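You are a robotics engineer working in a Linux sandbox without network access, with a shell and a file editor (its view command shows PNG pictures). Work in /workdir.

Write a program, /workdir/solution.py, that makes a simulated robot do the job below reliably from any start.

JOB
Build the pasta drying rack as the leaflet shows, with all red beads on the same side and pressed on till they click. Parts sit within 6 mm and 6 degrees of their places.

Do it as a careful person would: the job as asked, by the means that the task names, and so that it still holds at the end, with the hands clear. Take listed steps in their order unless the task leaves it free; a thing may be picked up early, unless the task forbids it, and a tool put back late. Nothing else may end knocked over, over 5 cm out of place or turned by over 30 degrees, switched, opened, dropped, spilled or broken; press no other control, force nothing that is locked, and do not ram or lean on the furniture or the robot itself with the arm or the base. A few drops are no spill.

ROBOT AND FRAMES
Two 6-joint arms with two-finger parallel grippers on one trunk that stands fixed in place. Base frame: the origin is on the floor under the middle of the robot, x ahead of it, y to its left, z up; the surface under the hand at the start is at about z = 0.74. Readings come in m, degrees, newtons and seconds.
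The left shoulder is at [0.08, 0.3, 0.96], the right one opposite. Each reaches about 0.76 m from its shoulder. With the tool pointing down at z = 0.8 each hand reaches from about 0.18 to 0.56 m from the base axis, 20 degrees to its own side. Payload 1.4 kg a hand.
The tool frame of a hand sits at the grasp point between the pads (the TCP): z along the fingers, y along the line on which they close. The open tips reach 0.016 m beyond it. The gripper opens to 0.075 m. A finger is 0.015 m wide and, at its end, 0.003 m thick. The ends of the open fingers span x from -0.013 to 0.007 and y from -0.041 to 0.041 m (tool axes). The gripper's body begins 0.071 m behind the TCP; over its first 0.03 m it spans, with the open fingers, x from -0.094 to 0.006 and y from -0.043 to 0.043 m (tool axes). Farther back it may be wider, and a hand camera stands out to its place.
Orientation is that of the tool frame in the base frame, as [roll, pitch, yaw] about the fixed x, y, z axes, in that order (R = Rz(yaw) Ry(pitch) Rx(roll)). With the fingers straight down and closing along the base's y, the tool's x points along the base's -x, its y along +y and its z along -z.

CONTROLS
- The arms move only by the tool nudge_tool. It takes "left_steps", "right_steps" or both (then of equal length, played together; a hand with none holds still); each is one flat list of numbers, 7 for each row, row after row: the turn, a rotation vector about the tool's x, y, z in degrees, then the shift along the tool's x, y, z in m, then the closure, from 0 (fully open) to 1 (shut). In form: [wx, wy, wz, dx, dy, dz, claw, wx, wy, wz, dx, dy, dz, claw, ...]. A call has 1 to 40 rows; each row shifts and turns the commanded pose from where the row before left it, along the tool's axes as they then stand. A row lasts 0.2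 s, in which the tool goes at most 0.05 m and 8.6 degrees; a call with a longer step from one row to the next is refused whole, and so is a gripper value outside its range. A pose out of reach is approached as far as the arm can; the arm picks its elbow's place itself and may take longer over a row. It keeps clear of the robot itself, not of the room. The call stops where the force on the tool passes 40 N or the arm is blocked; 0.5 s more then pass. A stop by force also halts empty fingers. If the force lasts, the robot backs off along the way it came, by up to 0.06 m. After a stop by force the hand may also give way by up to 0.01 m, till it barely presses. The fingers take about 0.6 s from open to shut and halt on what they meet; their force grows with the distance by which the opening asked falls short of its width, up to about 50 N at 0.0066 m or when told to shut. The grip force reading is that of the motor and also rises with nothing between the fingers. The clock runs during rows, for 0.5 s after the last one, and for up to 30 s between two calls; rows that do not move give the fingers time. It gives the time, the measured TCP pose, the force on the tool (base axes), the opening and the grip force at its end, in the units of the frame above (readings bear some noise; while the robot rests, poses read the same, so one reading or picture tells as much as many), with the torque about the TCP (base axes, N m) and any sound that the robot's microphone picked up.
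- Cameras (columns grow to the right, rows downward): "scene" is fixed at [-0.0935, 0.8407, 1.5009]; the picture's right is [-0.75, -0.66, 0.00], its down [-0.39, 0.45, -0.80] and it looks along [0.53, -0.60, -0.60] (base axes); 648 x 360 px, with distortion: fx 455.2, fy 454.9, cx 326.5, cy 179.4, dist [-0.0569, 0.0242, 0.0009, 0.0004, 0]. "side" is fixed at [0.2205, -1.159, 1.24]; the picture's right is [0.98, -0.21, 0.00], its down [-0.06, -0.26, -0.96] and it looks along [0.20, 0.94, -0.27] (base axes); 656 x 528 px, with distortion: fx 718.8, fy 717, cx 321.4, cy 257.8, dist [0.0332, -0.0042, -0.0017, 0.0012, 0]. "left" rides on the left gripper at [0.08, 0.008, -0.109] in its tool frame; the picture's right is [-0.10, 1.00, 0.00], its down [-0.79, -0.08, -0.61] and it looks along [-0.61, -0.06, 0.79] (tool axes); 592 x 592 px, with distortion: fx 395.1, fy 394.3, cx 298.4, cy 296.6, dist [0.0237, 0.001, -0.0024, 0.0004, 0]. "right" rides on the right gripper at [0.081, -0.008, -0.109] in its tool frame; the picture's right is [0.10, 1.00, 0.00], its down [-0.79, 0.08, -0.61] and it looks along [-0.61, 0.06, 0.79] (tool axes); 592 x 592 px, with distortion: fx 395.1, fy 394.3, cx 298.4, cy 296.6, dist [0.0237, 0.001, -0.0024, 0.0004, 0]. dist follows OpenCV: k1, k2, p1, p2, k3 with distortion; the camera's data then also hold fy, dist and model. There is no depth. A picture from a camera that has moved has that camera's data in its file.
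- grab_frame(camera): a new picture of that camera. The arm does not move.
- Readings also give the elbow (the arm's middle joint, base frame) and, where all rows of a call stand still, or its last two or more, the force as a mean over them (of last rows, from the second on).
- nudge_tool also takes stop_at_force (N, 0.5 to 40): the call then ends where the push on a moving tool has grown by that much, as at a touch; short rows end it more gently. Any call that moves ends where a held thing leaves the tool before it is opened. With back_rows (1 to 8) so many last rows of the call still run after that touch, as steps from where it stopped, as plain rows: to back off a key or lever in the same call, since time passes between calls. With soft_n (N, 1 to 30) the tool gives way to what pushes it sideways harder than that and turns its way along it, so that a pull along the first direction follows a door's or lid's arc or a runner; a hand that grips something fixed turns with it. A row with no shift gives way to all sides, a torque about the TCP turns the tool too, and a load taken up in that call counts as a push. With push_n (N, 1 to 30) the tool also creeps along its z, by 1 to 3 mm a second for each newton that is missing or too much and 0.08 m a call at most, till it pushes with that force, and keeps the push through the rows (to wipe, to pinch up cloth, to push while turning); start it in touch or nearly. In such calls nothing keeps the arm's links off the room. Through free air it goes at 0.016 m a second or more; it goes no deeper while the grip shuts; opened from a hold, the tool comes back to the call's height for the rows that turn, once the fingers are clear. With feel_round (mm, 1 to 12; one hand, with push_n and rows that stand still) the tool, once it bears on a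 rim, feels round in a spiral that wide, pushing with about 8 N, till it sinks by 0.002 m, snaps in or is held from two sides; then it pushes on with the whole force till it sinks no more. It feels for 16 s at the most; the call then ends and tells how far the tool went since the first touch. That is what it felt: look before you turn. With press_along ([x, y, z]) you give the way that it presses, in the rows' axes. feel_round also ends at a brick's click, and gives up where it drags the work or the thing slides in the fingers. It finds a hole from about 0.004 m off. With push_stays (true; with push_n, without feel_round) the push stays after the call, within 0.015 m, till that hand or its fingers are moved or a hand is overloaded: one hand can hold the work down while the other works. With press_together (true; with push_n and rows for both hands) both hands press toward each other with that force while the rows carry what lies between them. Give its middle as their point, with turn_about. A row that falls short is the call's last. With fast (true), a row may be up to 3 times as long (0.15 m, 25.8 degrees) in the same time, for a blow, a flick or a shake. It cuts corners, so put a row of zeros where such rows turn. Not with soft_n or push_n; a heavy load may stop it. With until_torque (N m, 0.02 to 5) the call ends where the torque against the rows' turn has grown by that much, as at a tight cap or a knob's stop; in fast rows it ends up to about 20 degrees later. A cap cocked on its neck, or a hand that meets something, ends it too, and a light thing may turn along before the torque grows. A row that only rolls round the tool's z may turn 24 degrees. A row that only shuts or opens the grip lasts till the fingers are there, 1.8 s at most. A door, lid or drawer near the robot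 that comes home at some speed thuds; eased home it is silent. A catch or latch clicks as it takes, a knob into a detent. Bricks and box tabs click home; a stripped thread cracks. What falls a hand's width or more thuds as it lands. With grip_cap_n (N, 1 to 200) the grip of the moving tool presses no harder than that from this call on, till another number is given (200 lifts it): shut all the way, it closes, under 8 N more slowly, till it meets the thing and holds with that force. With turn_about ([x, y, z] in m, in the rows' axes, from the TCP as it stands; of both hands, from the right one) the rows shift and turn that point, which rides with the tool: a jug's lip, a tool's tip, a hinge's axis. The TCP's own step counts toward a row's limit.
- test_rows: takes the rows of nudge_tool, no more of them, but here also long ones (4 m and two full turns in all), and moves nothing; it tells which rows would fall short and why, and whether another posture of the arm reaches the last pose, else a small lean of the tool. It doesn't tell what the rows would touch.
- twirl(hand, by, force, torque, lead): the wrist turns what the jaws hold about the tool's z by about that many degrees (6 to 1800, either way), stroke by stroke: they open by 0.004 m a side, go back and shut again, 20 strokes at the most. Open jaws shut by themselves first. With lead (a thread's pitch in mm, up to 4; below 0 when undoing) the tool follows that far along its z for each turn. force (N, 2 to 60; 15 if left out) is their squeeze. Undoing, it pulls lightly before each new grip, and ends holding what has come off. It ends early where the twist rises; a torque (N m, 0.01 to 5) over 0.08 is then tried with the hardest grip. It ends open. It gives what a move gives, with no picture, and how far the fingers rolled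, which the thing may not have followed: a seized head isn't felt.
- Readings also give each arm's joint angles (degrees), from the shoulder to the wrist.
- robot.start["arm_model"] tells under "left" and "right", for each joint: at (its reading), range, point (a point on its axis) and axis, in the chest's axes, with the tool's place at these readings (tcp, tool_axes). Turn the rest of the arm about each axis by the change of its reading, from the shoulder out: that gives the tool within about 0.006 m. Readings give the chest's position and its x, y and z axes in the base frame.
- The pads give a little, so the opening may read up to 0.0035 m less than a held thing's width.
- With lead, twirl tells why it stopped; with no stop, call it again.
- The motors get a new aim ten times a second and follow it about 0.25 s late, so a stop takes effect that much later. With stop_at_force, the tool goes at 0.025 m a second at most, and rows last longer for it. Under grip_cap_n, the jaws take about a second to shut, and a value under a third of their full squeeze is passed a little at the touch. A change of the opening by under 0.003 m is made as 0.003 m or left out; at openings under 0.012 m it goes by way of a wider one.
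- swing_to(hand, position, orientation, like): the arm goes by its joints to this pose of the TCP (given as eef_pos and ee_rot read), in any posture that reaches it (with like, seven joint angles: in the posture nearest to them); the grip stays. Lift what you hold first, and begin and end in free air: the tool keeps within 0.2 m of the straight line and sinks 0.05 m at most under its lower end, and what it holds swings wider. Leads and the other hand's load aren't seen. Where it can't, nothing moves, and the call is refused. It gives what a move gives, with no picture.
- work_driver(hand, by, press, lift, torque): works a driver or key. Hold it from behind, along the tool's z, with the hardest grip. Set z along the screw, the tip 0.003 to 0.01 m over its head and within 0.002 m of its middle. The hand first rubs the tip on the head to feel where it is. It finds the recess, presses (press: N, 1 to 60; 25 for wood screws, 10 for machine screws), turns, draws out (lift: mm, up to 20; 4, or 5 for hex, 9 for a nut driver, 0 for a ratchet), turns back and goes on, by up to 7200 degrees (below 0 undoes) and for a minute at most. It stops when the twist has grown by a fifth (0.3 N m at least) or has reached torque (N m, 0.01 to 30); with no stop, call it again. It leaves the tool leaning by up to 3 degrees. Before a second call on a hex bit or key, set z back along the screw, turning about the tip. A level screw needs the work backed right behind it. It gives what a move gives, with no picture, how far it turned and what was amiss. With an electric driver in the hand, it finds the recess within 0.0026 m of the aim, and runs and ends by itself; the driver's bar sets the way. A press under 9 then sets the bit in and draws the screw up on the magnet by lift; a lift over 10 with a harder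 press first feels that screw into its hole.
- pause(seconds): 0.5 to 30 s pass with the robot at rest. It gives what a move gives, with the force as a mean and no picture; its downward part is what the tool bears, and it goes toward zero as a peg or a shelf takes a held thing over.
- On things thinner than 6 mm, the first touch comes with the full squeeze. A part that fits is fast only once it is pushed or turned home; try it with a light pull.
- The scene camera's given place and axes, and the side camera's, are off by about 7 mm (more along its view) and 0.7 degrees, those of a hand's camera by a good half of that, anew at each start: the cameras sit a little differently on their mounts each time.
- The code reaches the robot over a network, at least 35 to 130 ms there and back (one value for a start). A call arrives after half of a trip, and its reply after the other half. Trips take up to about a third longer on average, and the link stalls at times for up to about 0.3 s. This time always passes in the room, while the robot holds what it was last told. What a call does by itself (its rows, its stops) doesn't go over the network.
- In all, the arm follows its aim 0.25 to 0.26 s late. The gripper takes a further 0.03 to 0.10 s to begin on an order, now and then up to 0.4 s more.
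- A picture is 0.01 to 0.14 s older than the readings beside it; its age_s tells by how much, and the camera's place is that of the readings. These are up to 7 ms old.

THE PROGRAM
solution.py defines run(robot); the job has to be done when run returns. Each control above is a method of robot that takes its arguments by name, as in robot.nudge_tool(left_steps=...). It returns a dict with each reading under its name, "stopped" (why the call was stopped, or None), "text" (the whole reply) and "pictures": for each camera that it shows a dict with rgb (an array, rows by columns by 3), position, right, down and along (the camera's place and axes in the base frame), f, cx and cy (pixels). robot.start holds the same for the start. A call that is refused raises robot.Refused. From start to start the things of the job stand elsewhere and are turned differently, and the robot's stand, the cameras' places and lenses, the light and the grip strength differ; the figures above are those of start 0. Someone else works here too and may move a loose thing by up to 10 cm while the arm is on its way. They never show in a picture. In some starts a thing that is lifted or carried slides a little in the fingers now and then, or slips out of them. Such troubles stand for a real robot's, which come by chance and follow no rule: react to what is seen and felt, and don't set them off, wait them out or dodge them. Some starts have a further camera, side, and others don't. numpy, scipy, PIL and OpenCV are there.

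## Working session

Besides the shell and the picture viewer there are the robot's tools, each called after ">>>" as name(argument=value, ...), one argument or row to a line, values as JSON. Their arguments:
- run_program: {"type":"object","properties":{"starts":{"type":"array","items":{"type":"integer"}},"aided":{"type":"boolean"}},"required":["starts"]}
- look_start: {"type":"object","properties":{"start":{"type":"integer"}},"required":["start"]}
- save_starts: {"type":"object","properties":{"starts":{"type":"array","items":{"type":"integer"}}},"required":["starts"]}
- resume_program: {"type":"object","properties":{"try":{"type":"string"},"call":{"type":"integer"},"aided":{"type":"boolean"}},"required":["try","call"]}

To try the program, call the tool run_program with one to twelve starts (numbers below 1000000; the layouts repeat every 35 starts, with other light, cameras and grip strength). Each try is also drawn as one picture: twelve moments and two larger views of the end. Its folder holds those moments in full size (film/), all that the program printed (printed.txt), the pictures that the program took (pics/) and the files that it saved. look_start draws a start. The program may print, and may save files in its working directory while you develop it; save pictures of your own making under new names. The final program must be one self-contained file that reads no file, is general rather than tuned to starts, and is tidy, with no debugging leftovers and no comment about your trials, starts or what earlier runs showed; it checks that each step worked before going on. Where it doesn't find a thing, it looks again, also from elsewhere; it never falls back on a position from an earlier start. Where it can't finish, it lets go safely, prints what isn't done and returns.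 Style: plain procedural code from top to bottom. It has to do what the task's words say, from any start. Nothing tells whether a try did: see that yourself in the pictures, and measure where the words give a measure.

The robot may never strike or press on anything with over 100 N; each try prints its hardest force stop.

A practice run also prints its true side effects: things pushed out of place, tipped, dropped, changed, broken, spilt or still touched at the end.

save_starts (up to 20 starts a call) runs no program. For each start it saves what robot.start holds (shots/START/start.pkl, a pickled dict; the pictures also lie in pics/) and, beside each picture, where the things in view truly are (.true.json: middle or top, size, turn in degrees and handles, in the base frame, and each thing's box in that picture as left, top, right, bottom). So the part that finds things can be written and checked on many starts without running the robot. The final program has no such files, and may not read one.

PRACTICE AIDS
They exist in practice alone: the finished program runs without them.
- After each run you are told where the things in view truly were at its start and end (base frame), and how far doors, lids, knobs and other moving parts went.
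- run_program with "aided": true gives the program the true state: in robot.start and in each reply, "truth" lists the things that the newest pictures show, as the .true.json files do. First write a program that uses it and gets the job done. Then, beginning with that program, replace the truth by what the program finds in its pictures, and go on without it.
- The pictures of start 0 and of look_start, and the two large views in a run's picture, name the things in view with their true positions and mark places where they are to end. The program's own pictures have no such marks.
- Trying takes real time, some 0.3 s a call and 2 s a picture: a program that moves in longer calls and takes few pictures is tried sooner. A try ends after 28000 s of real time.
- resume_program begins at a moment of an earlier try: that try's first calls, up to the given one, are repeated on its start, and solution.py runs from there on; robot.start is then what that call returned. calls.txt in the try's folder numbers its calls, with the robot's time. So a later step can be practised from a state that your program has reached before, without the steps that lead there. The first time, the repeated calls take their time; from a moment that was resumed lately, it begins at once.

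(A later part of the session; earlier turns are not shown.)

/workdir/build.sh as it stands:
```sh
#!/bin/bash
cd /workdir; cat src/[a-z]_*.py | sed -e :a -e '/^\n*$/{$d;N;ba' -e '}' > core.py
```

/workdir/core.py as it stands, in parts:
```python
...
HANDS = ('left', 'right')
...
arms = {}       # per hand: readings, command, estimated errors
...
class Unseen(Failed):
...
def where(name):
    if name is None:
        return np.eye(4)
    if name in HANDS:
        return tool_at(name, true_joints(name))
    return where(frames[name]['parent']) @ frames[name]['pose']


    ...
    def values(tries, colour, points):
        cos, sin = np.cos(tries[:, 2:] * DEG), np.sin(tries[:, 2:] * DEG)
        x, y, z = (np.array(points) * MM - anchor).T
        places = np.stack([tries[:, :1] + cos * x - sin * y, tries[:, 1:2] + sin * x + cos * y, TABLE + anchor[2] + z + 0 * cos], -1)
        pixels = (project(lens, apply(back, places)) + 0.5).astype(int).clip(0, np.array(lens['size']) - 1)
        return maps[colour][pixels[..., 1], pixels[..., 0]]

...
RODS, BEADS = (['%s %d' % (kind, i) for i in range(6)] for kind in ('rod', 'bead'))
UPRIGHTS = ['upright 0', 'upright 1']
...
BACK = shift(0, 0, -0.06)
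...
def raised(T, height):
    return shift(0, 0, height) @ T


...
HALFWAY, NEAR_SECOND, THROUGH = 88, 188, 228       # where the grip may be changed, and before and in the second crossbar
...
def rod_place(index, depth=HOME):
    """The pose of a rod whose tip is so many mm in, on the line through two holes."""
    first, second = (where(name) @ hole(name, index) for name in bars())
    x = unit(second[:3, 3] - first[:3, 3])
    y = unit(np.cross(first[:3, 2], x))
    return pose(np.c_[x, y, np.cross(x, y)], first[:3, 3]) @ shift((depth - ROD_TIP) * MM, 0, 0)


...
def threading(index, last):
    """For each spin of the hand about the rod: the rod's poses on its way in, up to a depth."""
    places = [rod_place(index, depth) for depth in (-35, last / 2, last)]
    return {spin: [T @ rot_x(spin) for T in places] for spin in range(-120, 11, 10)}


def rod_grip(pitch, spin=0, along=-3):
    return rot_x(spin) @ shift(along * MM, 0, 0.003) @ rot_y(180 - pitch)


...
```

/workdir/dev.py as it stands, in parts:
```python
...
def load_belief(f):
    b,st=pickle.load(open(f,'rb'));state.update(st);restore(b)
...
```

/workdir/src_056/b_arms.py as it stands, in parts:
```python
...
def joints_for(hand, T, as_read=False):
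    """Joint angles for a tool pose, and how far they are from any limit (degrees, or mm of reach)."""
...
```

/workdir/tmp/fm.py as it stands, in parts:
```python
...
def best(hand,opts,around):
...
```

```bash
cd /workdir && cat mkrun.sh && cat devtools.py | head -120 && cat src/e_room.py src/i_finding.py
```

```text
#!/bin/bash
# solution.py = a stub that imports the development harness from /workdir; $1 = body of run
cd /workdir; ./build.sh
cat > solution.py <<F
import sys
sys.path.insert(0,'/workdir')
open('/workdir/core.py').read()
from dev import *
def run(robot): ${1:-harness(robot,whole)}
F
python -c "import solution"
import core,cv2,numpy as np,pickle
from core import *
np.set_printoptions(precision=2,suppress=True,linewidth=200)
def overlay(picture,names=None,s=2,robot=False,gain=1):
    im=cv2.resize(picture['rgb'][:,:,::-1],None,fx=s,fy=s,interpolation=cv2.INTER_CUBIC)
    if gain!=1: im=(255*(im/255.)**(1/gain)).astype(np.uint8)
    names=things() if names is None else names
    C=inverse(where(picture['camera']));rb,balls=robot_screens()
    poses={n:C@where(n) for n in names}
    E=visible_edges(picture,poses,rb+screens_of(n for n in things() if n not in names),balls) if names else {}
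    def dots(uv,col):
        for u in uv: cv2.circle(im,(int((u[0]+.5)*s*16-8),int((u[1]+.5)*s*16-8)),9,col,-1,cv2.LINE_AA,4)
    for n in E: dots(project(picture['lens'],apply(poses[n],E[n][0])),(0,255,0))
    if robot:
        for T,part in rb:
            X=apply(C@T,edge_points([part],C@T,picture['lens'])[0]);dots(project(picture['lens'],X[X[:,2]>.01]),(255,255,0))
    return im
def sheet(ims,cols,out='tmp/m.png',scale=1):
    from mont import mont
    mont(ims,cols,out,True,scale)
def put_truth(truth,sig=1):
    n={}
    for t in truth:
        k=t['name'];i=n[k]=n.get(k,-1)+1;x,y,z=t['centre'];d=spread([2*sig,2*sig,.5],[.2,.2,sig])
        if 'foot' in k: put('foot',None,on_table(x,y,t['yaw']),d,FOOT)
        if 'tray' in k: put('tray',None,on_table(x,y,t['yaw']),d,TRAY)
        if 'upright' in k: put('upright %d'%i,None,on_table(x,y,t['yaw'],.012),spread([2*sig,2*sig,.5],2),UPRIGHT)
        if 'rod' in k: put('rod %d'%i,None,on_table(x,y,t['yaw']+90,.023)@shift(-.12,0,0),d,ROD)
        if 'bead' in k: put('bead %d'%i,None,on_table(x,y,(t['yaw']+90)%180-180,.017),d,BEAD)
def load_start(s):
    import json,glob
    class R: start=pickle.load(open(f'/workdir/shots/{s}/start.pkl','rb'))
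    begin(R);return R.start,json.load(open(glob.glob(f'/workdir/shots/{s}/pics/*scene.true.json')[0]))['things']

SURVEYS={7:'016',10:'016',0:'017',1:'017',4:'017',13:'017',15:'017',19:'017',27:'017',30:'017',44:'017',53:'017'}
def load_survey(s):
    S,P,E=pickle.load(open(f'/workdir/runs/{SURVEYS[s]}_start{s}/log.pkl','rb'))
    class R: start=S
    begin(R)
    for p in P: p['tones']=np.sqrt(p['rgb'].astype(np.float32)+10)*10
    return S,P,E

def load_close():
    L=pickle.load(open('/workdir/runs/005_start1/log.pkl','rb'))
    S=dict(L[0]['r']);S['pictures']={}
    S['pictures']={'right':L[0]['pic']}
    S2=dict(L[16]['r']);S2['pictures']={'left':L[16]['pic']}
    class R: start=S
    begin(R)
    pic=L[16]['pic'];u,_,v=np.linalg.svd(np.column_stack([pic['right'],pic['down'],pic['along']]))
    state['lenses']['left']=state['lenses']['right']
    put('left camera','left',inverse(read_pose(S2,'left'))@pose(u@v,pic['position']),spread(3,.4))
    P=[]
    for x in L[:27]:
        P.append({'camera':x['cam']+' camera','lens':state['lenses'][x['cam']],'rgb':x['pic']['rgb'],'tones':np.sqrt(x['pic']['rgb'].astype(np.float32)+10)*10,
          'posture':{h:(read_joints(x['r'],h),np.zeros(6),x['r'][h+'_width']) for h in HANDS}})
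    return L[27]['truth'],P
def crop(picture,name,s=4,pad=12,gain=1,names=None,box=None,dots=True):
    T=inverse(where(picture['camera']))@where(name)
    X=edge_points(frames[name]['shape'],T,picture['lens'])[0]
    if box is not None: X=np.array(box)*MM
    uv=project(picture['lens'],apply(T,X));a=np.maximum(uv.min(0)-pad,0).astype(int);b=np.minimum(uv.max(0)+pad,picture['lens']['size']).astype(int)
    im=overlay(picture,names if dots else [],s,gain=gain)[a[1]*s:b[1]*s,a[0]*s:b[0]*s]
    return im[::-1,::-1].copy() if picture['camera'][0] in 'lr' else im

def versus(truth):
    out={}
    for t in truth:
        k=[w for w in('foot','tray','upright','rod','bead') if w in t['name']][0]
        off={'foot':(0,0,.026),'tray':(0,0,.009),'upright':(0,0,.115),'rod':(.12,0,0),'bead':(0,0,0)}[k]
        c=[apply(where(n),off)-t['centre'] for n in things() if n.startswith(k)]
        if c: out.setdefault(k,[]).append(min(c,key=length)*1000)
    return ' '.join('%s(%s)'%(k[:4],','.join('%.0f'%x for x in max(v,key=length))) for k,v in out.items())

def put_layout(E,sd=1):
    T={k:[t for t in E if k in t['name']] for k in('foot','upright','rod','bead','tray')}
    mid=lambda k:np.mean([t['centre'] for t in T[k]],0)[:2]
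    put_found('foot',on_table(*mid('foot'),T['foot'][0]['yaw']));put_found('holder',on_table(*mid('upright'),T['upright'][0]['yaw']))
    if T['tray']: put_found('tray',on_table(*mid('tray'),T['tray'][0]['yaw']))
    put_found('cradle',on_table(*mid('rod'),T['rod'][0]['yaw']+90)@shift(.007,0,0))
    b=np.array([t['centre'] for t in T['bead']]);d=b[b[:,1].argmin()]-b[b[:,1].argmax()];put_found('strip',on_table(*mid('bead'),math.atan2(d[1],d[0])/DEG))
    for k in('foot','holder','cradle','strip','tray'):
        if k in frames: pl=frames[k]['place'];state['cov'][pl,pl]=np.diag(spread([sd,sd,.3],[.03,.03,.4*sd])**2)
def layouts():
    import os,json,glob
    seen=set()
    for s in sorted(int(x) for x in os.listdir('/workdir/shots')):
        if not os.path.exists(f'/workdir/shots/{s}/start.pkl') or s%35 in seen: continue
        th={(t['name'],tuple(t['centre'])):t for f in glob.glob(f'/workdir/shots/{s}/pics/*.true.json') for t in json.load(open(f))['things']}
        if len(th)<15: print('few',s,len(th));continue
        seen.add(s%35);load_start(s);put_layout(list(th.values()));yield s
# ---------------------------------------------------------------- keeping clear of things

ROOM = [block(500, 0, 1500, 1500, 0, 740), block(0, 0, 160, 440, 835, 900), block(-50, 0, 50, 50, 900, 1700)]


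def hand_balls(width):
    """Balls (x, y, z, radius) that fill the gripper and its camera, in the tool's frame."""
    balls = [(x, side * (width / 2 / MM + y), z, 1) for z, least, thick in FINGER for side in (-1, 1)
             for x in np.linspace(least, 6, min((6 - least) // 7 + 1, 6)) for y in ((1, thick - 1) if z <= 0 else (1.5,))]
    balls += [(x, y, z, 12) for x in np.linspace(-84, -4, 5) for y in np.linspace(-33, 33, 4) for z in (-79, -95)]
    balls += [(-44, 0, z, 33) for z in range(-110, -210, -20)]
    balls += [(x, 0, -125, 9) for x in range(0, 80, 15)] + [(88, 0, -120, 23)]
    return np.array(balls) * MM


def moved_balls(T, balls):
    return np.c_[apply(T, balls[:, :3]), balls[:, 3]]


def shape_balls(shape):
    balls = []
    for part in solids(shape):
        radius = part['half'].min()
        axes = [np.linspace(radius - half, half - radius, int((half - radius) / 0.008 + 1.7)) for half in part['half']]
        balls += [np.r_[part['middle'] + point, radius] for point in itertools.product(*axes)]
    return np.array(balls)


def tool_balls(hand, width=None):
    """Balls of the gripper and of what it holds."""
    balls = [hand_balls(arms[hand]['width'] if width is None else width)]
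    for name in things():
        if carrier(name) == hand:
            balls.append(moved_balls(inverse(where(hand)) @ where(name), shape_balls(frames[name]['shape'])))
    return np.vstack(balls)


def link_balls(chain):
    shoulder, elbow, wrist = chain[1:4, :3, 3]
    balls = [np.r_[apply(chain[3], [0.074, 0, 0.065]), 0.04], np.r_[wrist, 0.042]]
    balls += [np.r_[elbow + (wrist - elbow) * share, 0.045] for share in np.linspace(0, 0.85, 7)]
    return np.array(balls + [np.r_[shoulder + (elbow - shoulder) * share, 0.05] for share in (0.5, 0.75)])


def arm_balls(hand, q, tool):
    chain = links(hand, q)
    return np.vstack([moved_balls(chain[6], tool), link_balls(chain)])


def obstacles(hand, ignore=(), other=True):
    """Blocks of all that the hand must not touch, and the balls of the other arm."""
    placed = [(np.eye(4), part) for part in ROOM]
    for name in things():
        if carrier(name) != hand and name not in ignore:
            placed += [(where(name), part) for part in solids(frames[name]['shape'])]
    second = OTHER[hand]
    return {'into': np.array([inverse(T @ shift(*part['middle'])) for T, part in placed]),
            'half': np.array([part['half'] for _, part in placed]),
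            'round': np.array([part['round'] for _, part in placed]),
            'arm': arm_balls(second, true_joints(second), hand_balls(arms[second]['width']))[::-2] if other else None}


def gaps(balls, around):
    """How far each ball is from the blocks."""
    local = balls[:, :3] @ around['into'][:, :3, :3].transpose(0, 2, 1) + around['into'][:, None, :3, 3]
    local[around['round'], :, 1] = length(local[around['round'], :, 1:])
    local[around['round'], :, 2] = 0
    outside = abs(local) - around['half'][:, None]
    return (length(outside.clip(0)) + outside.max(2).clip(None, 0)).min(0) - balls[:, 3]


def between_arms(mine, theirs):
    return (length(mine[::-2, None, :3] - theirs[:, :3]) - mine[::-2, 3:] - theirs[:, 3]).min() - 0.02


def clearance(balls, around):
    gap = gaps(balls, around).min()
    return gap if around['arm'] is None else min(gap, between_arms(balls, around['arm']))


# ---------------------------------------------------------------- finding things by their colours
# A pattern is a list of groups of points (mm) that should have a colour, or should not. Its first
# point is the one that is put on pixels of that colour.

COLOURS = {'table': (0, 0, 0.05, 0.07), 'dark': (0.35, -0.22, 0.15, 0.15), 'light': (0.03, -0.19, 0.12, 0.1),
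           'red': (0.8, 0.07, 0.27, 0.16), 'pale': (-0.08, 0.19, 0.1, 0.11)}   # against the table's, and deviations
TINTS = ((0, 0), (0.1, -0.06), (0.2, -0.04), (0.22, -0.18), (-0.08, 0.1))      # shade is redder, and glare paler
LEAN = rot_y(29.5)


def grid(xs, ys, zs):
    return list(itertools.product(xs, ys, zs))


def ring(half_x, half_y, z):
    return (grid(np.linspace(-0.8, 0.8, 5) * half_x, (-half_y, half_y), [z])
            + grid((-half_x, half_x), np.linspace(-0.8, 0.8, 4) * half_y, [z]))


BEAD_PLACES = (27, -27, 81, -81, 135, -135)
PATTERNS = {
    'foot': [('dark', True, [(0, 0, 18)] + ring(127, 67, 18)), ('dark', True, grid((-60, -20, 20, 60), (-35, 0, 35), [18])),
             ('dark', False, ring(155, 92, 12))],
    'cradle': [('light', True, grid((0, -55, 55), (20, -20, 60, -60, 100, -100), [23])),
               ('dark', True, grid((-80, -30, 30, 80), (-80, -40, 0, 40, 80), [16])),
               ('light', True, grid([-127], [y + side for y in HOLES for side in (-7, 7)], [27]) + grid([112], HOLES, [23])),
               ('dark', False, ring(115, 140, 10))],
    'holder': [('dark', True, grid((32, -32), [0], range(50, 200, 20))),
               ('dark', True, grid((32, -32), (-110, -80, -40, 40, 80, 110), [215])),
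               ('light', True, ring(52, 50, 12) + grid((32, -32), (-20, 20), [24])), ('dark', False, ring(80, 80, 0))],
    'strip': [('red', True, grid(BEAD_PLACES, [0], [17])), ('red', False, grid(range(-162, 163, 54), (-10, 10), [10]))],
    'tray': [('pale', True, [(0, 0, 10)] + ring(66, 43, 10)), ('table', True, ring(95, 72, 10))],
    'upright': [('dark', True, grid([0], [0], range(190, 0, -30))), ('dark', True, grid([0], range(-110, 111, 44), [215])),
                ('dark', False, grid([0], (-35, 35), (20, 70, 120, 170)) + grid([0], (-100, -60, 60, 100), (180, 250)))],
    'rod': [('light', True, grid(range(0, 250, 20), [0], [0])), ('light', False, grid(range(30, 250, 30), (-14, 14), [0])),
            ('light', True, grid([0], (-8, 8), [0])), ('light', False, grid((-22, 265), (-4, 4), [0]))],
    'bead': [('red', True, grid((0, -5, 5), (0, -5, 5), [0])), ('red', False, ring(22, 22, 0))],
    'leaflet': [('pale', True, apply(LEAN, grid([0], (0, -200, -140, -70, 70, 140, 200), (8, 292))
                                     + grid([0], (-202, 202), (50, 100, 150, 200, 250)))),
                ('pale', False, apply(LEAN, grid([0], (-180, -90, 0, 90, 180), (-15, 315))
                                      + grid([0], (-225, 225), (150, 200, 250))))]}


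RESTING = {'upright': [shift(0, 0, 0.008) @ rot_y(tilt) for tilt in (90, 72, 50, 30, 15)],     # how a dropped part may lie
           'rod': [shift(0, 0, height) @ rot_y(slope) for height, slope in ((0.011, 1), (0.034, 0), (0.034, 6), (0.011, -8))],
           'bead': [shift(0, 0, height) for height in (0.011, 0.03)],
           'tray': [np.eye(4), shift(0, 0, 0.016) @ rot_y(12), shift(0, 0, 0.016) @ rot_x(17)]}


def chroma_map(picture):
    """Each pixel's colour against the table's, or not a number where the robot hides it."""
    logs = np.log(cv2.blur(picture['rgb'], (3, 3)).astype(np.float32) + 10)
    chroma, table = logs[..., ::2] - logs[..., 1:2], np.array([0.15, -0.23])
    some = chroma[::4, ::4].reshape(-1, 2)
    for width in (0.06, 0.04, 0.03, 0.02):
        weight = np.exp(-(length(some - table) / width) ** 2 / 2) + 1e-9
        table = np.clip(weight @ some / weight.sum(), [0.07, -0.33], [0.25, -0.15])
    lens, camera = picture['lens'], where(picture['camera'])
    x, y = np.meshgrid(*(np.arange(4, size, 8.0) for size in lens['size']))
    rays = np.stack([(x - lens['cx']) / lens['f'], (y - lens['cy']) / lens['fy'], 1 + 0 * x], -1).reshape(-1, 3) @ camera[:3, :3].T
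    ends = camera[:3, 3] + rays * ((TABLE + 0.06 - camera[2, 3]) / np.minimum(rays[:, 2:], -0.2))
    mask = hidden(ends, camera[:3, 3], *robot_screens()).reshape(x.shape)
    mask = cv2.resize(mask.astype(np.uint8), lens['size'], interpolation=cv2.INTER_NEAREST)
    mask[[0, -1]] = mask[:, [0, -1]] = 1
    return np.where(mask[..., None], np.nan, chroma - table).astype(np.float32)


def best_match(picture, pattern, tint):
    """The score and the pose on the table at which a pattern agrees best with a picture."""
    if 'chroma' not in picture:
        picture['chroma'] = chroma_map(picture)
    maps = {name: np.exp(-length((picture['chroma'] - tint - COLOURS[name][:2]) / COLOURS[name][2:]) ** 4 / 4)
            for name in {group[0] for group in pattern}}
    back, lens, random = inverse(where(picture['camera'])), picture['lens'], state['random']
    anchor = np.array(pattern[0][2][0]) * MM

    def values(tries, colour, points):
        cos, sin = np.cos(tries[:, 2:] * DEG), np.sin(tries[:, 2:] * DEG)
        x, y, z = (np.array(points) * MM - anchor).T
        places = np.stack([tries[:, :1] + cos * x - sin * y, tries[:, 1:2] + sin * x + cos * y, TABLE + anchor[2] + z + 0 * cos], -1)
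        pixels = (project(lens, apply(back, places)) + 0.5).astype(int).clip(0, np.array(lens['size']) - 1)
        return maps[colour][pixels[..., 1], pixels[..., 0]]

    def scores(tries, stride):
        out = 1
        for colour, wanted, points in pattern:
            value = values(tries, colour, points[::stride if len(points) > 8 else 1])
            out = out * np.where(np.isnan(value), 0.3 if wanted else 0.7, value if wanted else 1 - value).mean(1)
        return out

    tries = np.array(grid(np.arange(0.05, 1.0, 0.005), np.arange(-0.8, 0.85, 0.005), [0]))
    tries = tries[values(tries, pattern[0][0], pattern[0][2][:1])[:, 0] > 0.5]
    known = hidden(tries + [0, 0, TABLE + anchor[2]], inverse(back)[:3, 3], screens_of(things()))
    tries = random.permutation(tries[~known])[:1200]
    if not len(tries):
        return 0, np.eye(4)
    tries = (tries[:, None] + np.arange(0, 360, 12)[:, None] * [0, 0, 1]).reshape(-1, 3)
    tries[:, 2] += random.uniform(-6, 6, len(tries))
    score = scores(tries, 3)
    for keep, step in ((150, 8), (60, 5), (30, 3), (10, 1.5)):
        tries = np.repeat(tries[np.argsort(-score)[:keep]], 2400 // keep, 0)
        tries[1:] += random.normal(size=(len(tries) - 1, 3)) * step * [MM, MM, 0.6]
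        score = scores(tries, 1)
    return score.max(), on_table(*tries[score.argmax()]) @ shift(-anchor[0], -anchor[1], 0)


RODS, BEADS = (['%s %d' % (kind, i) for i in range(6)] for kind in ('rod', 'bead'))
UPRIGHTS = ['upright 0', 'upright 1']


def put_on_table(name, T, mm, degrees, shape=None):
    put(name, None, on_table(*T[:2, 3], heading(T)), spread([mm, mm, 0.5], [0.05, 0.05, degrees]), shape)
    set_play(name, spread([3, 3, 0], [0, 0, 1.5]))


def put_found(kind, T):
    """Sets a thing on the table with all that lies in it."""
    shape = {'foot': FOOT, 'cradle': CRADLE, 'holder': HOLDER, 'strip': STRIP, 'tray': TRAY, 'leaflet': None}[kind]
    if kind == 'strip' and T[1, 0] > 0:
        T = T @ rot_z(180)      # the beads' bores face right
    put_on_table(kind if shape else 'stand', T, 60, 10, shape)
    if kind == 'cradle':
        for name, y in zip(RODS, HOLES):
            put(name, kind, shift(-127 * MM, y * MM, 23 * MM), spread([2, 0.6, 1], [0, 0.15, 0.25]), ROD)
    if kind == 'holder':
        for name, x in zip(UPRIGHTS, (-32, 32)):
            put(name, kind, shift(x * MM, 0, 12 * MM), spread([1, 1, 0.5], [2, 2, 2]), UPRIGHT)
    if kind == 'strip':
        for name, x in zip(BEADS, sorted(BEAD_PLACES)):
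            put(name, kind, shift(x * MM, 0, 17 * MM), spread([2, 0.7, 0.4], [0, 0.5, 2]), BEAD)
    if kind == 'leaflet':
        put(kind, 'stand', LEAN, spread(2, 1), LEAFLET)


def fitted():
    return [name for name in things() if name not in ('strip', 'tray')]


def in_view(picture, names):
    """How many edge points of these things a picture should show."""
    set_posture(picture['posture'])
    back, (robot, balls) = inverse(where(picture['camera'])), robot_screens()
    rest = robot + screens_of(name for name in things() if name not in names)
    return sum(len(points) for points, _ in visible_edges(picture, {name: back @ where(name) for name in names}, rest, balls).values())


def middle_of(name):
    return apply(where(name), shape_balls(frames[name]['shape'])[:, :3].mean(0))


def stands_free(name):
    """Whether a thing is not just its like over again, and keeps out of the others but for an upright's end in a socket."""
    likes = [other for other in things() if other != name and other.split()[0] == name.split()[0]]
    if any(length(middle_of(name) - middle_of(other)) < 0.03 for other in likes):
        return False
    balls = moved_balls(where(name), shape_balls(frames[name]['shape'][:1]))
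    return np.percentile(gaps(balls, obstacles('left', family(name), False)), 15 if name in UPRIGHTS else 0) > -0.008


def borne_out(name, first, pictures, within):
    """Fits a thing with all on it to one picture, then to those that show it best. Tells the share of edges found.
    One picture alone counts for little."""
    names, shares = [part for part in family(name) if part in things() and part != 'strip'], {}
    for i in range(5):
        picture = pictures[0] if i else first
        set_posture(picture['posture'])
        seen = observe(hues(picture) if name == 'tray' else picture, names, 0.5, 100 if i else within)
        shares.update({(i, part): share for part, share in seen.items()})
        if overall(shares) < 0.45:
            break
        rest = [(in_view(other, names), other) for other in pictures if other is not picture]
        pictures = [other for count, other in sorted(rest, key=lambda entry: -entry[0]) if count > 40]
        if not pictures:
            break
    return overall(shares) * (1 if i else 0.6)


def best_guess(name, guesses, place, pictures, within):
    """Tries guesses (weight, picture, pose) of where a thing is, and keeps the best. Tells whether one held.
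    While there are few pictures, a guess has to fit better."""
    before, now = snapshot(), posture()
    best = max(0.55, 0.76 - 0.025 * len(pictures)), before
    for weight, first, T in guesses:
        if best[0] < 0.72:
            restore(before)
            place(T)
            merit = weight * borne_out(name, first, pictures, within)
            if merit > best[0] and stands_free(name):
                best = merit, snapshot()
    restore(best[1])
    set_posture(now)
    log('guess', name, round(best[0], 2), where(name)[:3, 3].round(3) if name in frames else '')
    return best[1] is not before


def colour_guesses(pattern, pictures, tint):
    before, matches = snapshot(), []
    for picture in pictures:
        set_posture(picture['posture'])
        matches.append(best_match(picture, pattern, tint) + (picture,))
    restore(before)
    matches.sort(key=lambda match: -match[0])
    return [(min(1, score / 0.5) ** 0.3, picture, T) for score, T, picture in matches[:4] if score > 0.15]


def find(kind, pictures, tints=TINTS):
    """Looks for a thing by its colours, and tells whether its edges bear the find out."""
    return any(best_guess(kind, colour_guesses(PATTERNS[kind], pictures, tint), lambda T: put_found(kind, T), pictures, 6)
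               for tint in tints)


def find_near(name, pictures):
    """Looks for a thing with all that is on it around the place where it was."""
    offsets = sorted((offset for offset in grid(*[np.linspace(-0.09, 0.09, 5)] * 2, [0]) if length(offset) < 0.12), key=length)
    guesses = [(1, picture, shift(*offset) @ where(name)) for offset in offsets for picture in pictures[-3:]]
    return best_guess(name, guesses, lambda T: put_on_table(name, T, 25, 8), pictures, 100)
```

```bash
cd /workdir && cat dev.py | head -90; ./mkrun.sh "harness(robot,lambda:whole(0,6))"; cat solution.py
```

```text
"""Development harness: logs, checkpoints."""
import os,sys,time,pickle,traceback,shutil
os.environ['OMP_NUM_THREADS']='1'
from devtools import *
cv2.setNumThreads(1)
class Wrap:
    def __init__(s,robot,n): s.r=robot;s.n=n;s.start=robot.start;s.Refused=robot.Refused;s.truth=robot.start.get('truth');s.rows=[]
    def __getattr__(s,k):
        f=getattr(s.r,k)
        def call(**a):
            s.n+=1;r=f(**a)
            if r.get('truth'): s.truth=r['truth']
            s.rows.append((s.n,k,{x:y for x,y in r.items() if x not in('pictures','truth','arm_model')},{h:arms[h]['command'].copy() for h in HANDS}))
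            t=[l for l in r['text'].split('\n') if not l.startswith(('time','left_','right_','chest','left joints','right joints')) and l.strip() and k!='grab_frame']
            if t: log('   >>',' | '.join(t)[:300])
            return r
        return call
OUT=None
def log(*a):
    if OUT: print(state['robot'].n if 'robot' in state else '',*a,file=OUT,flush=True)
    else: print(*a)
core.log=log
def belief():
    return snapshot(),{k:v for k,v in state.items() if k not in('robot','reply','cov')}
def checkpoint(tag=''):
    n=state['robot'].n;pickle.dump(belief(),open('ck_%d.pkl'%n,'wb'));log('CK',tag,'t=%.0f'%state['reply']['time'],'cpu=%.0f'%time.process_time())
core.checkpoint=checkpoint
def load_belief(f):
    b,st=pickle.load(open(f,'rb'));state.update(st);restore(b)
_take=core.take_picture;_follow=core.follow
def take(camera,reply=None):
    p=_take(camera,reply)
    if OUT:
        os.makedirs('looks',exist_ok=True);n=state['robot'].n
        pickle.dump((belief(),camera,cv2.imencode('.png',p['rgb'])[1],state['robot'].truth),open('looks/%d.pkl'%n,'wb'))
    return p
core.take_picture=take
def follow_(pictures,names,watched):
    b={n:frames[n]['pose'] for n in watched}
    seen=_follow(pictures,names,watched)
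    if watched and OUT:
        S=[]
        for picture in pictures:
            sh=fit(picture,[m for m in names if lineage(m)[0] in watched],1)[0];S.append({n:(overall(x),sum(c for _,c in x.values())) for n in watched for x in [{m:sh[m] for m in family(n) if m in sh}]})
        log('  look',''.join(p['camera'][0] for p in pictures),' '.join('%s:%s d%.1f/%.1f'%(n.replace(' ',''),','.join('%.2f/%d'%sh[n] for sh in S),length((inverse(b[n])@frames[n]['pose'])[:3,3])/MM,length(twist_of(inverse(b[n])@frames[n]['pose'])[3:])/DEG) for n in watched))
    return seen
core.follow=follow_
def load_look(run,n):
    (b,st),camera,png,truth=pickle.load(open('/workdir/runs/%s/looks/%d.pkl'%(run,n),'rb'));state.update(st);restore(b)
    p=_take(camera,{'pictures':{camera:{'rgb':cv2.imdecode(png,1)}}});p['truth']=truth;return p
def sync():
    for h in HANDS:
        T=arms[h]['command'];take_readings(state['robot'].swing_to(hand=h,position=T[:3,3].tolist(),orientation=Rotation.from_matrix(T[:3,:3]).as_euler('xyz',degrees=True).tolist()))
def harness(robot,job,resume=None,do_sync=False):
    global OUT
    OUT=open('out.txt','w');n=int(resume.split('_')[-1][:-4]) if resume else 0
    w=Wrap(robot,n)
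    if resume: load_belief('/workdir/runs/'+resume);state.update(robot=w,reply=robot.start);log('replay dq',*[(read_joints(robot.start,h)-arms[h]['q']).round(2) for h in HANDS]);(sync() if do_sync else take_readings(robot.start))
    else: begin(w)
    try: job()
    except Failed as e: log('FAILED',e,[f.name for f in traceback.extract_tb(e.__traceback__)][2:]);checkpoint('failed');core.give_up()
    except Exception: log(traceback.format_exc())
    checkpoint('end');pickle.dump(w.rows,open('rows.pkl','wb'))
def truth_now(camera='scene'):
    return state['robot'].grab_frame(camera=camera).get('truth')
def whole(first=0,last=99):
    for i,s in enumerate(core.steps()):
        if first<=i<=last:
            log('STEP',i,s[1].__name__,*s[2:]);core.attempt(*s[1:]);checkpoint('step %d'%i)
import sys
sys.path.insert(0,'/workdir')
open('/workdir/core.py').read()
from dev import *
def run(robot): harness(robot,lambda:whole(0,6))
```

>>> run_program(
  starts=[178],
  aided=false,
)

```text
start 178: the program ran to its end; ended at 418 s after 171 calls; force stops 0; side effects: none; picture: runs/057_start178/film.png
truly, at the start (base frame, m): pasta rack foot middle [0.563, 0.044, 0.766], turned -96.0 degrees; flour tray middle [0.511, 0.496, 0.749], turned 32.0 degrees; rack upright middle [0.565, 0.327, 0.867], turned -60.0 degrees; rack upright middle [0.597, 0.272, 0.867], turned -60.0 degrees; drying rod middle [0.498, -0.193, 0.763], turned -91.0 degrees; drying rod middle [0.497, -0.233, 0.763], turned -91.0 degrees; drying rod middle [0.496, -0.273, 0.763], turned -91.0 degrees; drying rod middle [0.495, -0.313, 0.763], turned -91.0 degrees; drying rod middle [0.495, -0.353, 0.763], turned -91.0 degrees; drying rod middle [0.494, -0.393, 0.763],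 turned -91.0 degrees; end bead middle [0.412, 0.268, 0.757], turned 172.0 degrees; end bead middle [0.405, 0.214, 0.757], turned 172.0 degrees; end bead middle [0.398, 0.161, 0.757], turned 172.0 degrees; end bead middle [0.391, 0.107, 0.757], turned 172.0 degrees; end bead middle [0.384, 0.054, 0.757], turned 172.0 degrees; end bead middle [0.378, 0.0, 0.757], turned -7.0 degrees
truly, at the end (base frame, m): pasta rack foot middle [0.564, 0.044, 0.766], turned -96.0 degrees; flour tray middle [0.564, 0.043, 0.767], turned -95.0 degrees; rack upright middle [0.553, -0.061, 0.873], turned -96.0 degrees; rack upright middle [0.574, 0.148, 0.873], turned -96.0 degrees; drying rod middle [0.498, -0.193, 0.763], turned -91.0 degrees; drying rod middle [0.497, -0.233, 0.763], turned -91.0 degrees; drying rod middle [0.496, -0.273, 0.763], turned -91.0 degrees; drying rod middle [0.495, -0.313, 0.763], turned -91.0 degrees; drying rod middle [0.495, -0.353, 0.763], turned -91.0 degrees; drying rod middle [0.494, -0.393, 0.763], turned -91.0 degrees; end bead middle [0.412, 0.268, 0.757], turned 172.0 degrees; end bead middle [0.405, 0.214, 0.757], turned 172.0 degrees; end bead middle [0.398, 0.161, 0.757], turned 172.0 degrees; end bead middle [0.391, 0.107, 0.757], turned 172.0 degrees; end bead middle [0.384, 0.054, 0.757], turned 172.0 degrees; end bead middle [0.378, 0.0, 0.757], turned -7.0 degrees
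Trying again, as the arm was stopped: stopped in row 12 (left hand): the held thing left the tool; the commanded pose is now the measured one.
Trying again, as no arm can do it from there.
Trying again, as no arm can do it from there.
Trying again, as no arm can do it from there.
Trying again, as no arm can do it from there.
Trying again, as no arm can do it from there.
Trying again, as no arm can do it from there.
Trying again, as no arm can do it from there.
```

```bash
cd /workdir && cp final_056.py solution.py && grep -E "STEP|guess|TROUBLE|FAILED|DROPPED|choose|CK|site" runs/057_start178/out.txt | cut -c1-200 | head -70
```

```text
0 STEP 0 survey
6 guess foot 0.72 [0.56 0.04 0.74]
6 guess cradle 0.78 [ 0.5  -0.3   0.74]
6 guess leaflet 0.98 [0.76 0.12 0.74]
6 guess holder 0.86 [0.58 0.3  0.74]
14 guess strip 0.92 [0.39 0.13 0.74]
14 guess tray 0.79 [0.51 0.49 0.74]
15 CK step 0 t=51 cpu=8
15 STEP 1 set_up_foot
15 site 1.15 0.61 [0.58 0.04] 83
15 CK step 1 t=51 cpu=14
15 STEP 2 fit_upright -1
15 choose 0.51 125
26 choose 0.02 1
60 CK step 2 t=140 cpu=32
60 STEP 3 fit_upright 1
60 choose 0.42 68
70 choose 0.0 1
107 CK step 3 t=213 cpu=43
107 STEP 4 place_tray 3.5 3.5 4 4.5
109 choose 0.74 292
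118 choose 0.17 4
123 TROUBLE the arm was stopped: stopped in row 12 (left hand): the held thing left the tool; the commanded pose is now the measured one
123 CK trouble t=270 cpu=62
123 DROPPED tray [0.49 0.41 0.81]
124 CK dropped t=272 cpu=62
129 guess tray 0.66 [0.49 0.41 0.81]
129 guess tray 0.66 [0.49 0.41 0.81]
129 guess tray 0.66 [0.49 0.41 0.81]
129 guess tray 0.66 [0.49 0.41 0.81]
129 guess tray 0.66 [0.49 0.41 0.81]
129 guess tray 0.66 [0.49 0.41 0.81]
129 guess tray 0.66 [0.49 0.41 0.81]
129 guess tray 0.66 [0.49 0.41 0.81]
129 guess tray 0.66 [0.49 0.41 0.81]
129 guess tray 0.66 [0.49 0.41 0.81]
129 guess tray 0.66 [0.49 0.41 0.81]
129 guess tray 0.66 [0.49 0.41 0.81]
135 guess tray 0.86 [0.49 0.41 0.74]
136 choose 0.73 366
145 choose 0.18 4
167 CK step 4 t=383 cpu=94
167 STEP 5 fit_rod 0
167 choose inf 0
167 TROUBLE no arm can do it from there
167 CK trouble t=383 cpu=94
167 choose inf 0
167 TROUBLE no arm can do it from there
167 CK trouble t=383 cpu=95
167 choose inf 0
167 TROUBLE no arm can do it from there
167 CK trouble t=383 cpu=95
167 choose inf 0
167 TROUBLE no arm can do it from there
167 CK trouble t=383 cpu=95
167 choose inf 0
167 TROUBLE no arm can do it from there
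167 CK trouble t=383 cpu=96
167 choose inf 0
167 TROUBLE no arm can do it from there
167 CK trouble t=383 cpu=96
167 choose inf 0
167 TROUBLE no arm can do it from there
167 CK trouble t=383 cpu=96
167 choose inf 0
167 TROUBLE no arm can do it from there
167 CK trouble t=383 cpu=96
167 FAILED no arm can do it from there ['whole', 'attempt', 'attempt', 'fit_rod', 'take_rod', 'choose']
167 CK failed t=383 cpu=96
171 CK end t=418 cpu=101
```

```bash
cd /workdir && cat > t30.py <<'E'
from dev import *
load_belief('runs/057_start178/ck_167.pkl')
for n in ['foot','cradle']+UPRIGHTS+RODS[:2]: print(n,where(n)[:3,3].round(3),where(n)[:3,0].round(2),where(n)[:3,2].round(2))
for h in HANDS: print(h,arms[h]['errors'].round(2))
print([ (rod_place(0,d)[:3,3].round(3)) for d in(-35,44,88,228)],rod_place(0)[:3,0],rod_place(0)[:3,2])
for last,along in((THROUGH,-3),(HALFWAY,-3),(HALFWAY,80),(HALFWAY,120)):
    ways=threading(0,last);best=[];pick=[]
    for pitch in range(-25,51,5):
        g=rod_grip(pitch,0,along);T=where('rod 0')
        pick.append(min(joints_for('right',U)[1] for U in(T@g,T@g@BACK,raised(T,.04)@g)))
        best.append(max(min(joints_for('right',U@g)[1] for U in w) for w in ways.values()))
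    print(last,along,'pick',np.round(pick).astype(int),'thread',np.round(best).astype(int))
E
python t30.py; cat src/b_arms.py
```

```text
foot [0.56 0.04 0.74] [0.1 1.  0. ] [ 0. -0.  1.]
cradle [ 0.5  -0.29  0.74] [-1.    0.02  0.  ] [0. 0. 1.]
upright 0 [0.57 0.15 0.76] [0.1 1.  0. ] [ 0.01 -0.    1.  ]
upright 1 [ 0.55 -0.06  0.76] [ 0.11  0.99 -0.  ] [0.01 0.   1.  ]
rod 0 [ 0.63 -0.2   0.76] [-1.    0.02  0.  ] [0. 0. 1.]
rod 1 [ 0.63 -0.23  0.76] [-1.    0.02  0.  ] [0. 0. 1.]
left [ 0.21  0.14  0.3  -1.92 -1.25 -2.76 -0.04  0.04  0.03  0.04 -0.07  0.01  0.02  0.25]
right [ 0.04 -0.   -0.04  0.27 -0.03 -0.    0.01 -0.   -0.01 -0.   -0.02 -0.02  0.03  0.19]
[array([ 0.62, -0.36,  0.97]), array([ 0.63, -0.28,  0.97]), array([ 0.64, -0.24,  0.97]), array([ 0.65, -0.1 ,  0.97])] [0.1 1.  0. ] [ 0.01 -0.    1.  ]
228 -3 pick [ -49  -49  -49  -49  -49  -50  -50  -63  -88 -113 -137 -160 -182 -204 -224 -244] thread [25 30 32 32 31 30 30 28 28 27 27 26 26 25 24 23]
88 -3 pick [ -49  -49  -49  -49  -49  -50  -50  -63  -88 -113 -137 -160 -182 -204 -224 -244] thread [37 36 35 34 33 31 30 28 28 27 27 26 26 25 24 23]
88 80 pick [ -46  -46  -46  -47  -47  -47  -48  -49  -50  -50  -56  -79 -101 -122 -143 -162] thread [32 39 40 38 39 38 37 36 35 34 32 31 29 28 28 27]
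88 120 pick [ -45  -45  -45  -45  -46  -46  -47  -48  -49  -49  -50  -51  -62  -83 -103 -123] thread [26 34 39 41 40 39 40 39 37 37 36 35 34 33 31 30]
# ---------------------------------------------------------------- the arms' kinematics

SHOULDER = {'left': shift(0.06, 0.3, 0.96), 'right': shift(0.06, -0.3, 0.96)}
FLANGE = shift(0.1663, 0, -0.044) @ rot_y(90)
LIMITS = np.array([[-148, -88, 2, -88, -88, -118], [148, 118, 175, 88, 88, 118]])
MASSES = ((1, 1.47, (0, 0, 0.132)), (2, 0.98, (0.122, 0, 0.03)), (3, 0.87, (0.066, 0, 0)), (5, 0.7, (0.075, 0, 0)))
STIFFNESS = np.array([80, 80, 80, 11, 11, 11]) * DEG        # N m per degree
BACKLASH = np.array([0.2, 0, 0, 0, 0.09, 0.09])


def mount(hand, as_read):
    return SHOULDER[hand] if as_read else frames[hand + ' mount']['pose']


def links(hand, q, as_read=False):
    """Frames of the joints (base, shoulder, elbow, wrist pitch, wrist yaw, roll) and of the tool."""
    out = [mount(hand, as_read) @ rot_z(q[0])]
    out.append(out[-1] @ shift(0.02, 0, 0) @ rot_y(q[1]))
    out.append(out[-1] @ shift(0, 0, 0.264) @ rot_y(q[2] - 90))
    out.append(out[-1] @ shift(0.245, 0, 0.06) @ rot_y(q[3]))
    out.append(out[-1] @ shift(0.074, 0, 0) @ rot_z(q[4]))
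    out.append(out[-1] @ rot_x(q[5]))
    out.append(out[-1] @ FLANGE)
    return np.array(out)


def tool_at(hand, q, as_read=False):
    return links(hand, q, as_read)[6]


def screws(chain):
    """The twist of each joint, as columns."""
    axes = chain[np.arange(6), :3, [2, 1, 1, 1, 2, 0]]
    return np.vstack([np.cross(chain[:6, :3, 3], axes).T, axes.T])


def joints_for(hand, T, as_read=False):
    """Joint angles for a tool pose, and how far they are from any limit (degrees, or mm of reach)."""
    last = inverse(mount(hand, as_read)) @ T @ inverse(FLANGE)
    base = math.atan2(last[1, 3], last[0, 3]) / DEG
    last = rot_z(-base) @ last
    yaw = math.asin(np.clip(last[1, 0], -1, 1)) / DEG
    pitch = math.atan2(-last[2, 0], last[0, 0])
    roll = math.atan2(-last[1, 2], last[1, 1]) / DEG
    x, z = last[0, 3] - 0.02 - 0.074 * math.cos(pitch), last[2, 3] + 0.074 * math.sin(pitch)
    upper, fore = 0.264, math.hypot(0.245, 0.06)
    bend = math.acos(np.clip((x * x + z * z - upper ** 2 - fore ** 2) / (2 * upper * fore), -1, 1))
    shoulder = (math.atan2(x, z) - math.atan2(fore * math.sin(bend), upper + fore * math.cos(bend))) / DEG
    elbow = (bend + math.atan2(0.06, 0.245)) / DEG
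    q = np.array([base, shoulder, elbow, (pitch / DEG - shoulder - elbow + 270) % 360 - 180, yaw, roll])
    both = np.array([q, q if as_read else q - arms[hand]['errors'][:6]])
    return q, min((both - LIMITS[0]).min(), (LIMITS[1] - both).min(), (upper + fore - math.hypot(x, z)) / MM)


def read_pose(reply, hand):
    return pose(Rotation.from_euler('xyz', reply[hand + '_ee_rot'], degrees=True).as_matrix(), reply[hand + '_eef_pos'])


def read_joints(reply, hand):
    """Joint angles, made finer than they are read by also using the tool's and the elbow's places."""
    a, side = reply[hand + '_joint angles'], 1 if hand == 'right' else -1
    q = np.array([side * a[0], a[1], a[3], a[4], side * (90 - a[5]), side * a[6]])
    chain = links(hand, q, True)
    twists, scale = screws(chain), spread(0.1, 0.04)
    tool = adjoint(inverse(chain[6])) @ twists / scale[:, None]
    elbow = (adjoint(shift(*-chain[2, :3, 3])) @ twists)[:3] * [1, 1, 0, 0, 0, 0] / scale[0]
    misses = np.r_[twist_of(inverse(chain[6]) @ read_pose(reply, hand)) / scale,
                   (reply[hand + '_elbow'] - chain[2, :3, 3]) / scale[0], np.zeros(6)]
    return q + np.linalg.lstsq(np.vstack([tool, elbow, np.eye(6) / scale[3]]), misses, rcond=None)[0] / DEG


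def torques(hand, q):
    """Joint torques from the arm's own weight, and from the load on the tool."""
    chain = links(hand, q)
    twists, own = screws(chain), np.zeros(6)
    for joint, mass, middle in MASSES:
        x, y, _ = apply(chain[joint], middle)
        own[:joint + 1] += twists[:, :joint + 1].T @ [0, 0, -1, -y, x, 0] * mass * 9.81
    point, force = arms[hand]['load']
    return own, twists.T @ np.r_[force, np.cross(apply(chain[6], point), force)]


def error_terms(hand, q):
    """How the joints' true angles depend on the arm's errors: offsets, passing errors, flex."""
    torque = sum(torques(hand, q))
    return np.c_[np.eye(6), np.eye(6), torque * [1, 1, 1, 0, 0, 0], torque * [0, 0, 0, 1, 1, 1]]


def joint_errors(hand, q):
    return error_terms(hand, q) @ arms[hand]['errors'] + arms[hand]['slack']


def true_joints(hand):
    return arms[hand]['q'] + joint_errors(hand, arms[hand]['q'])
```

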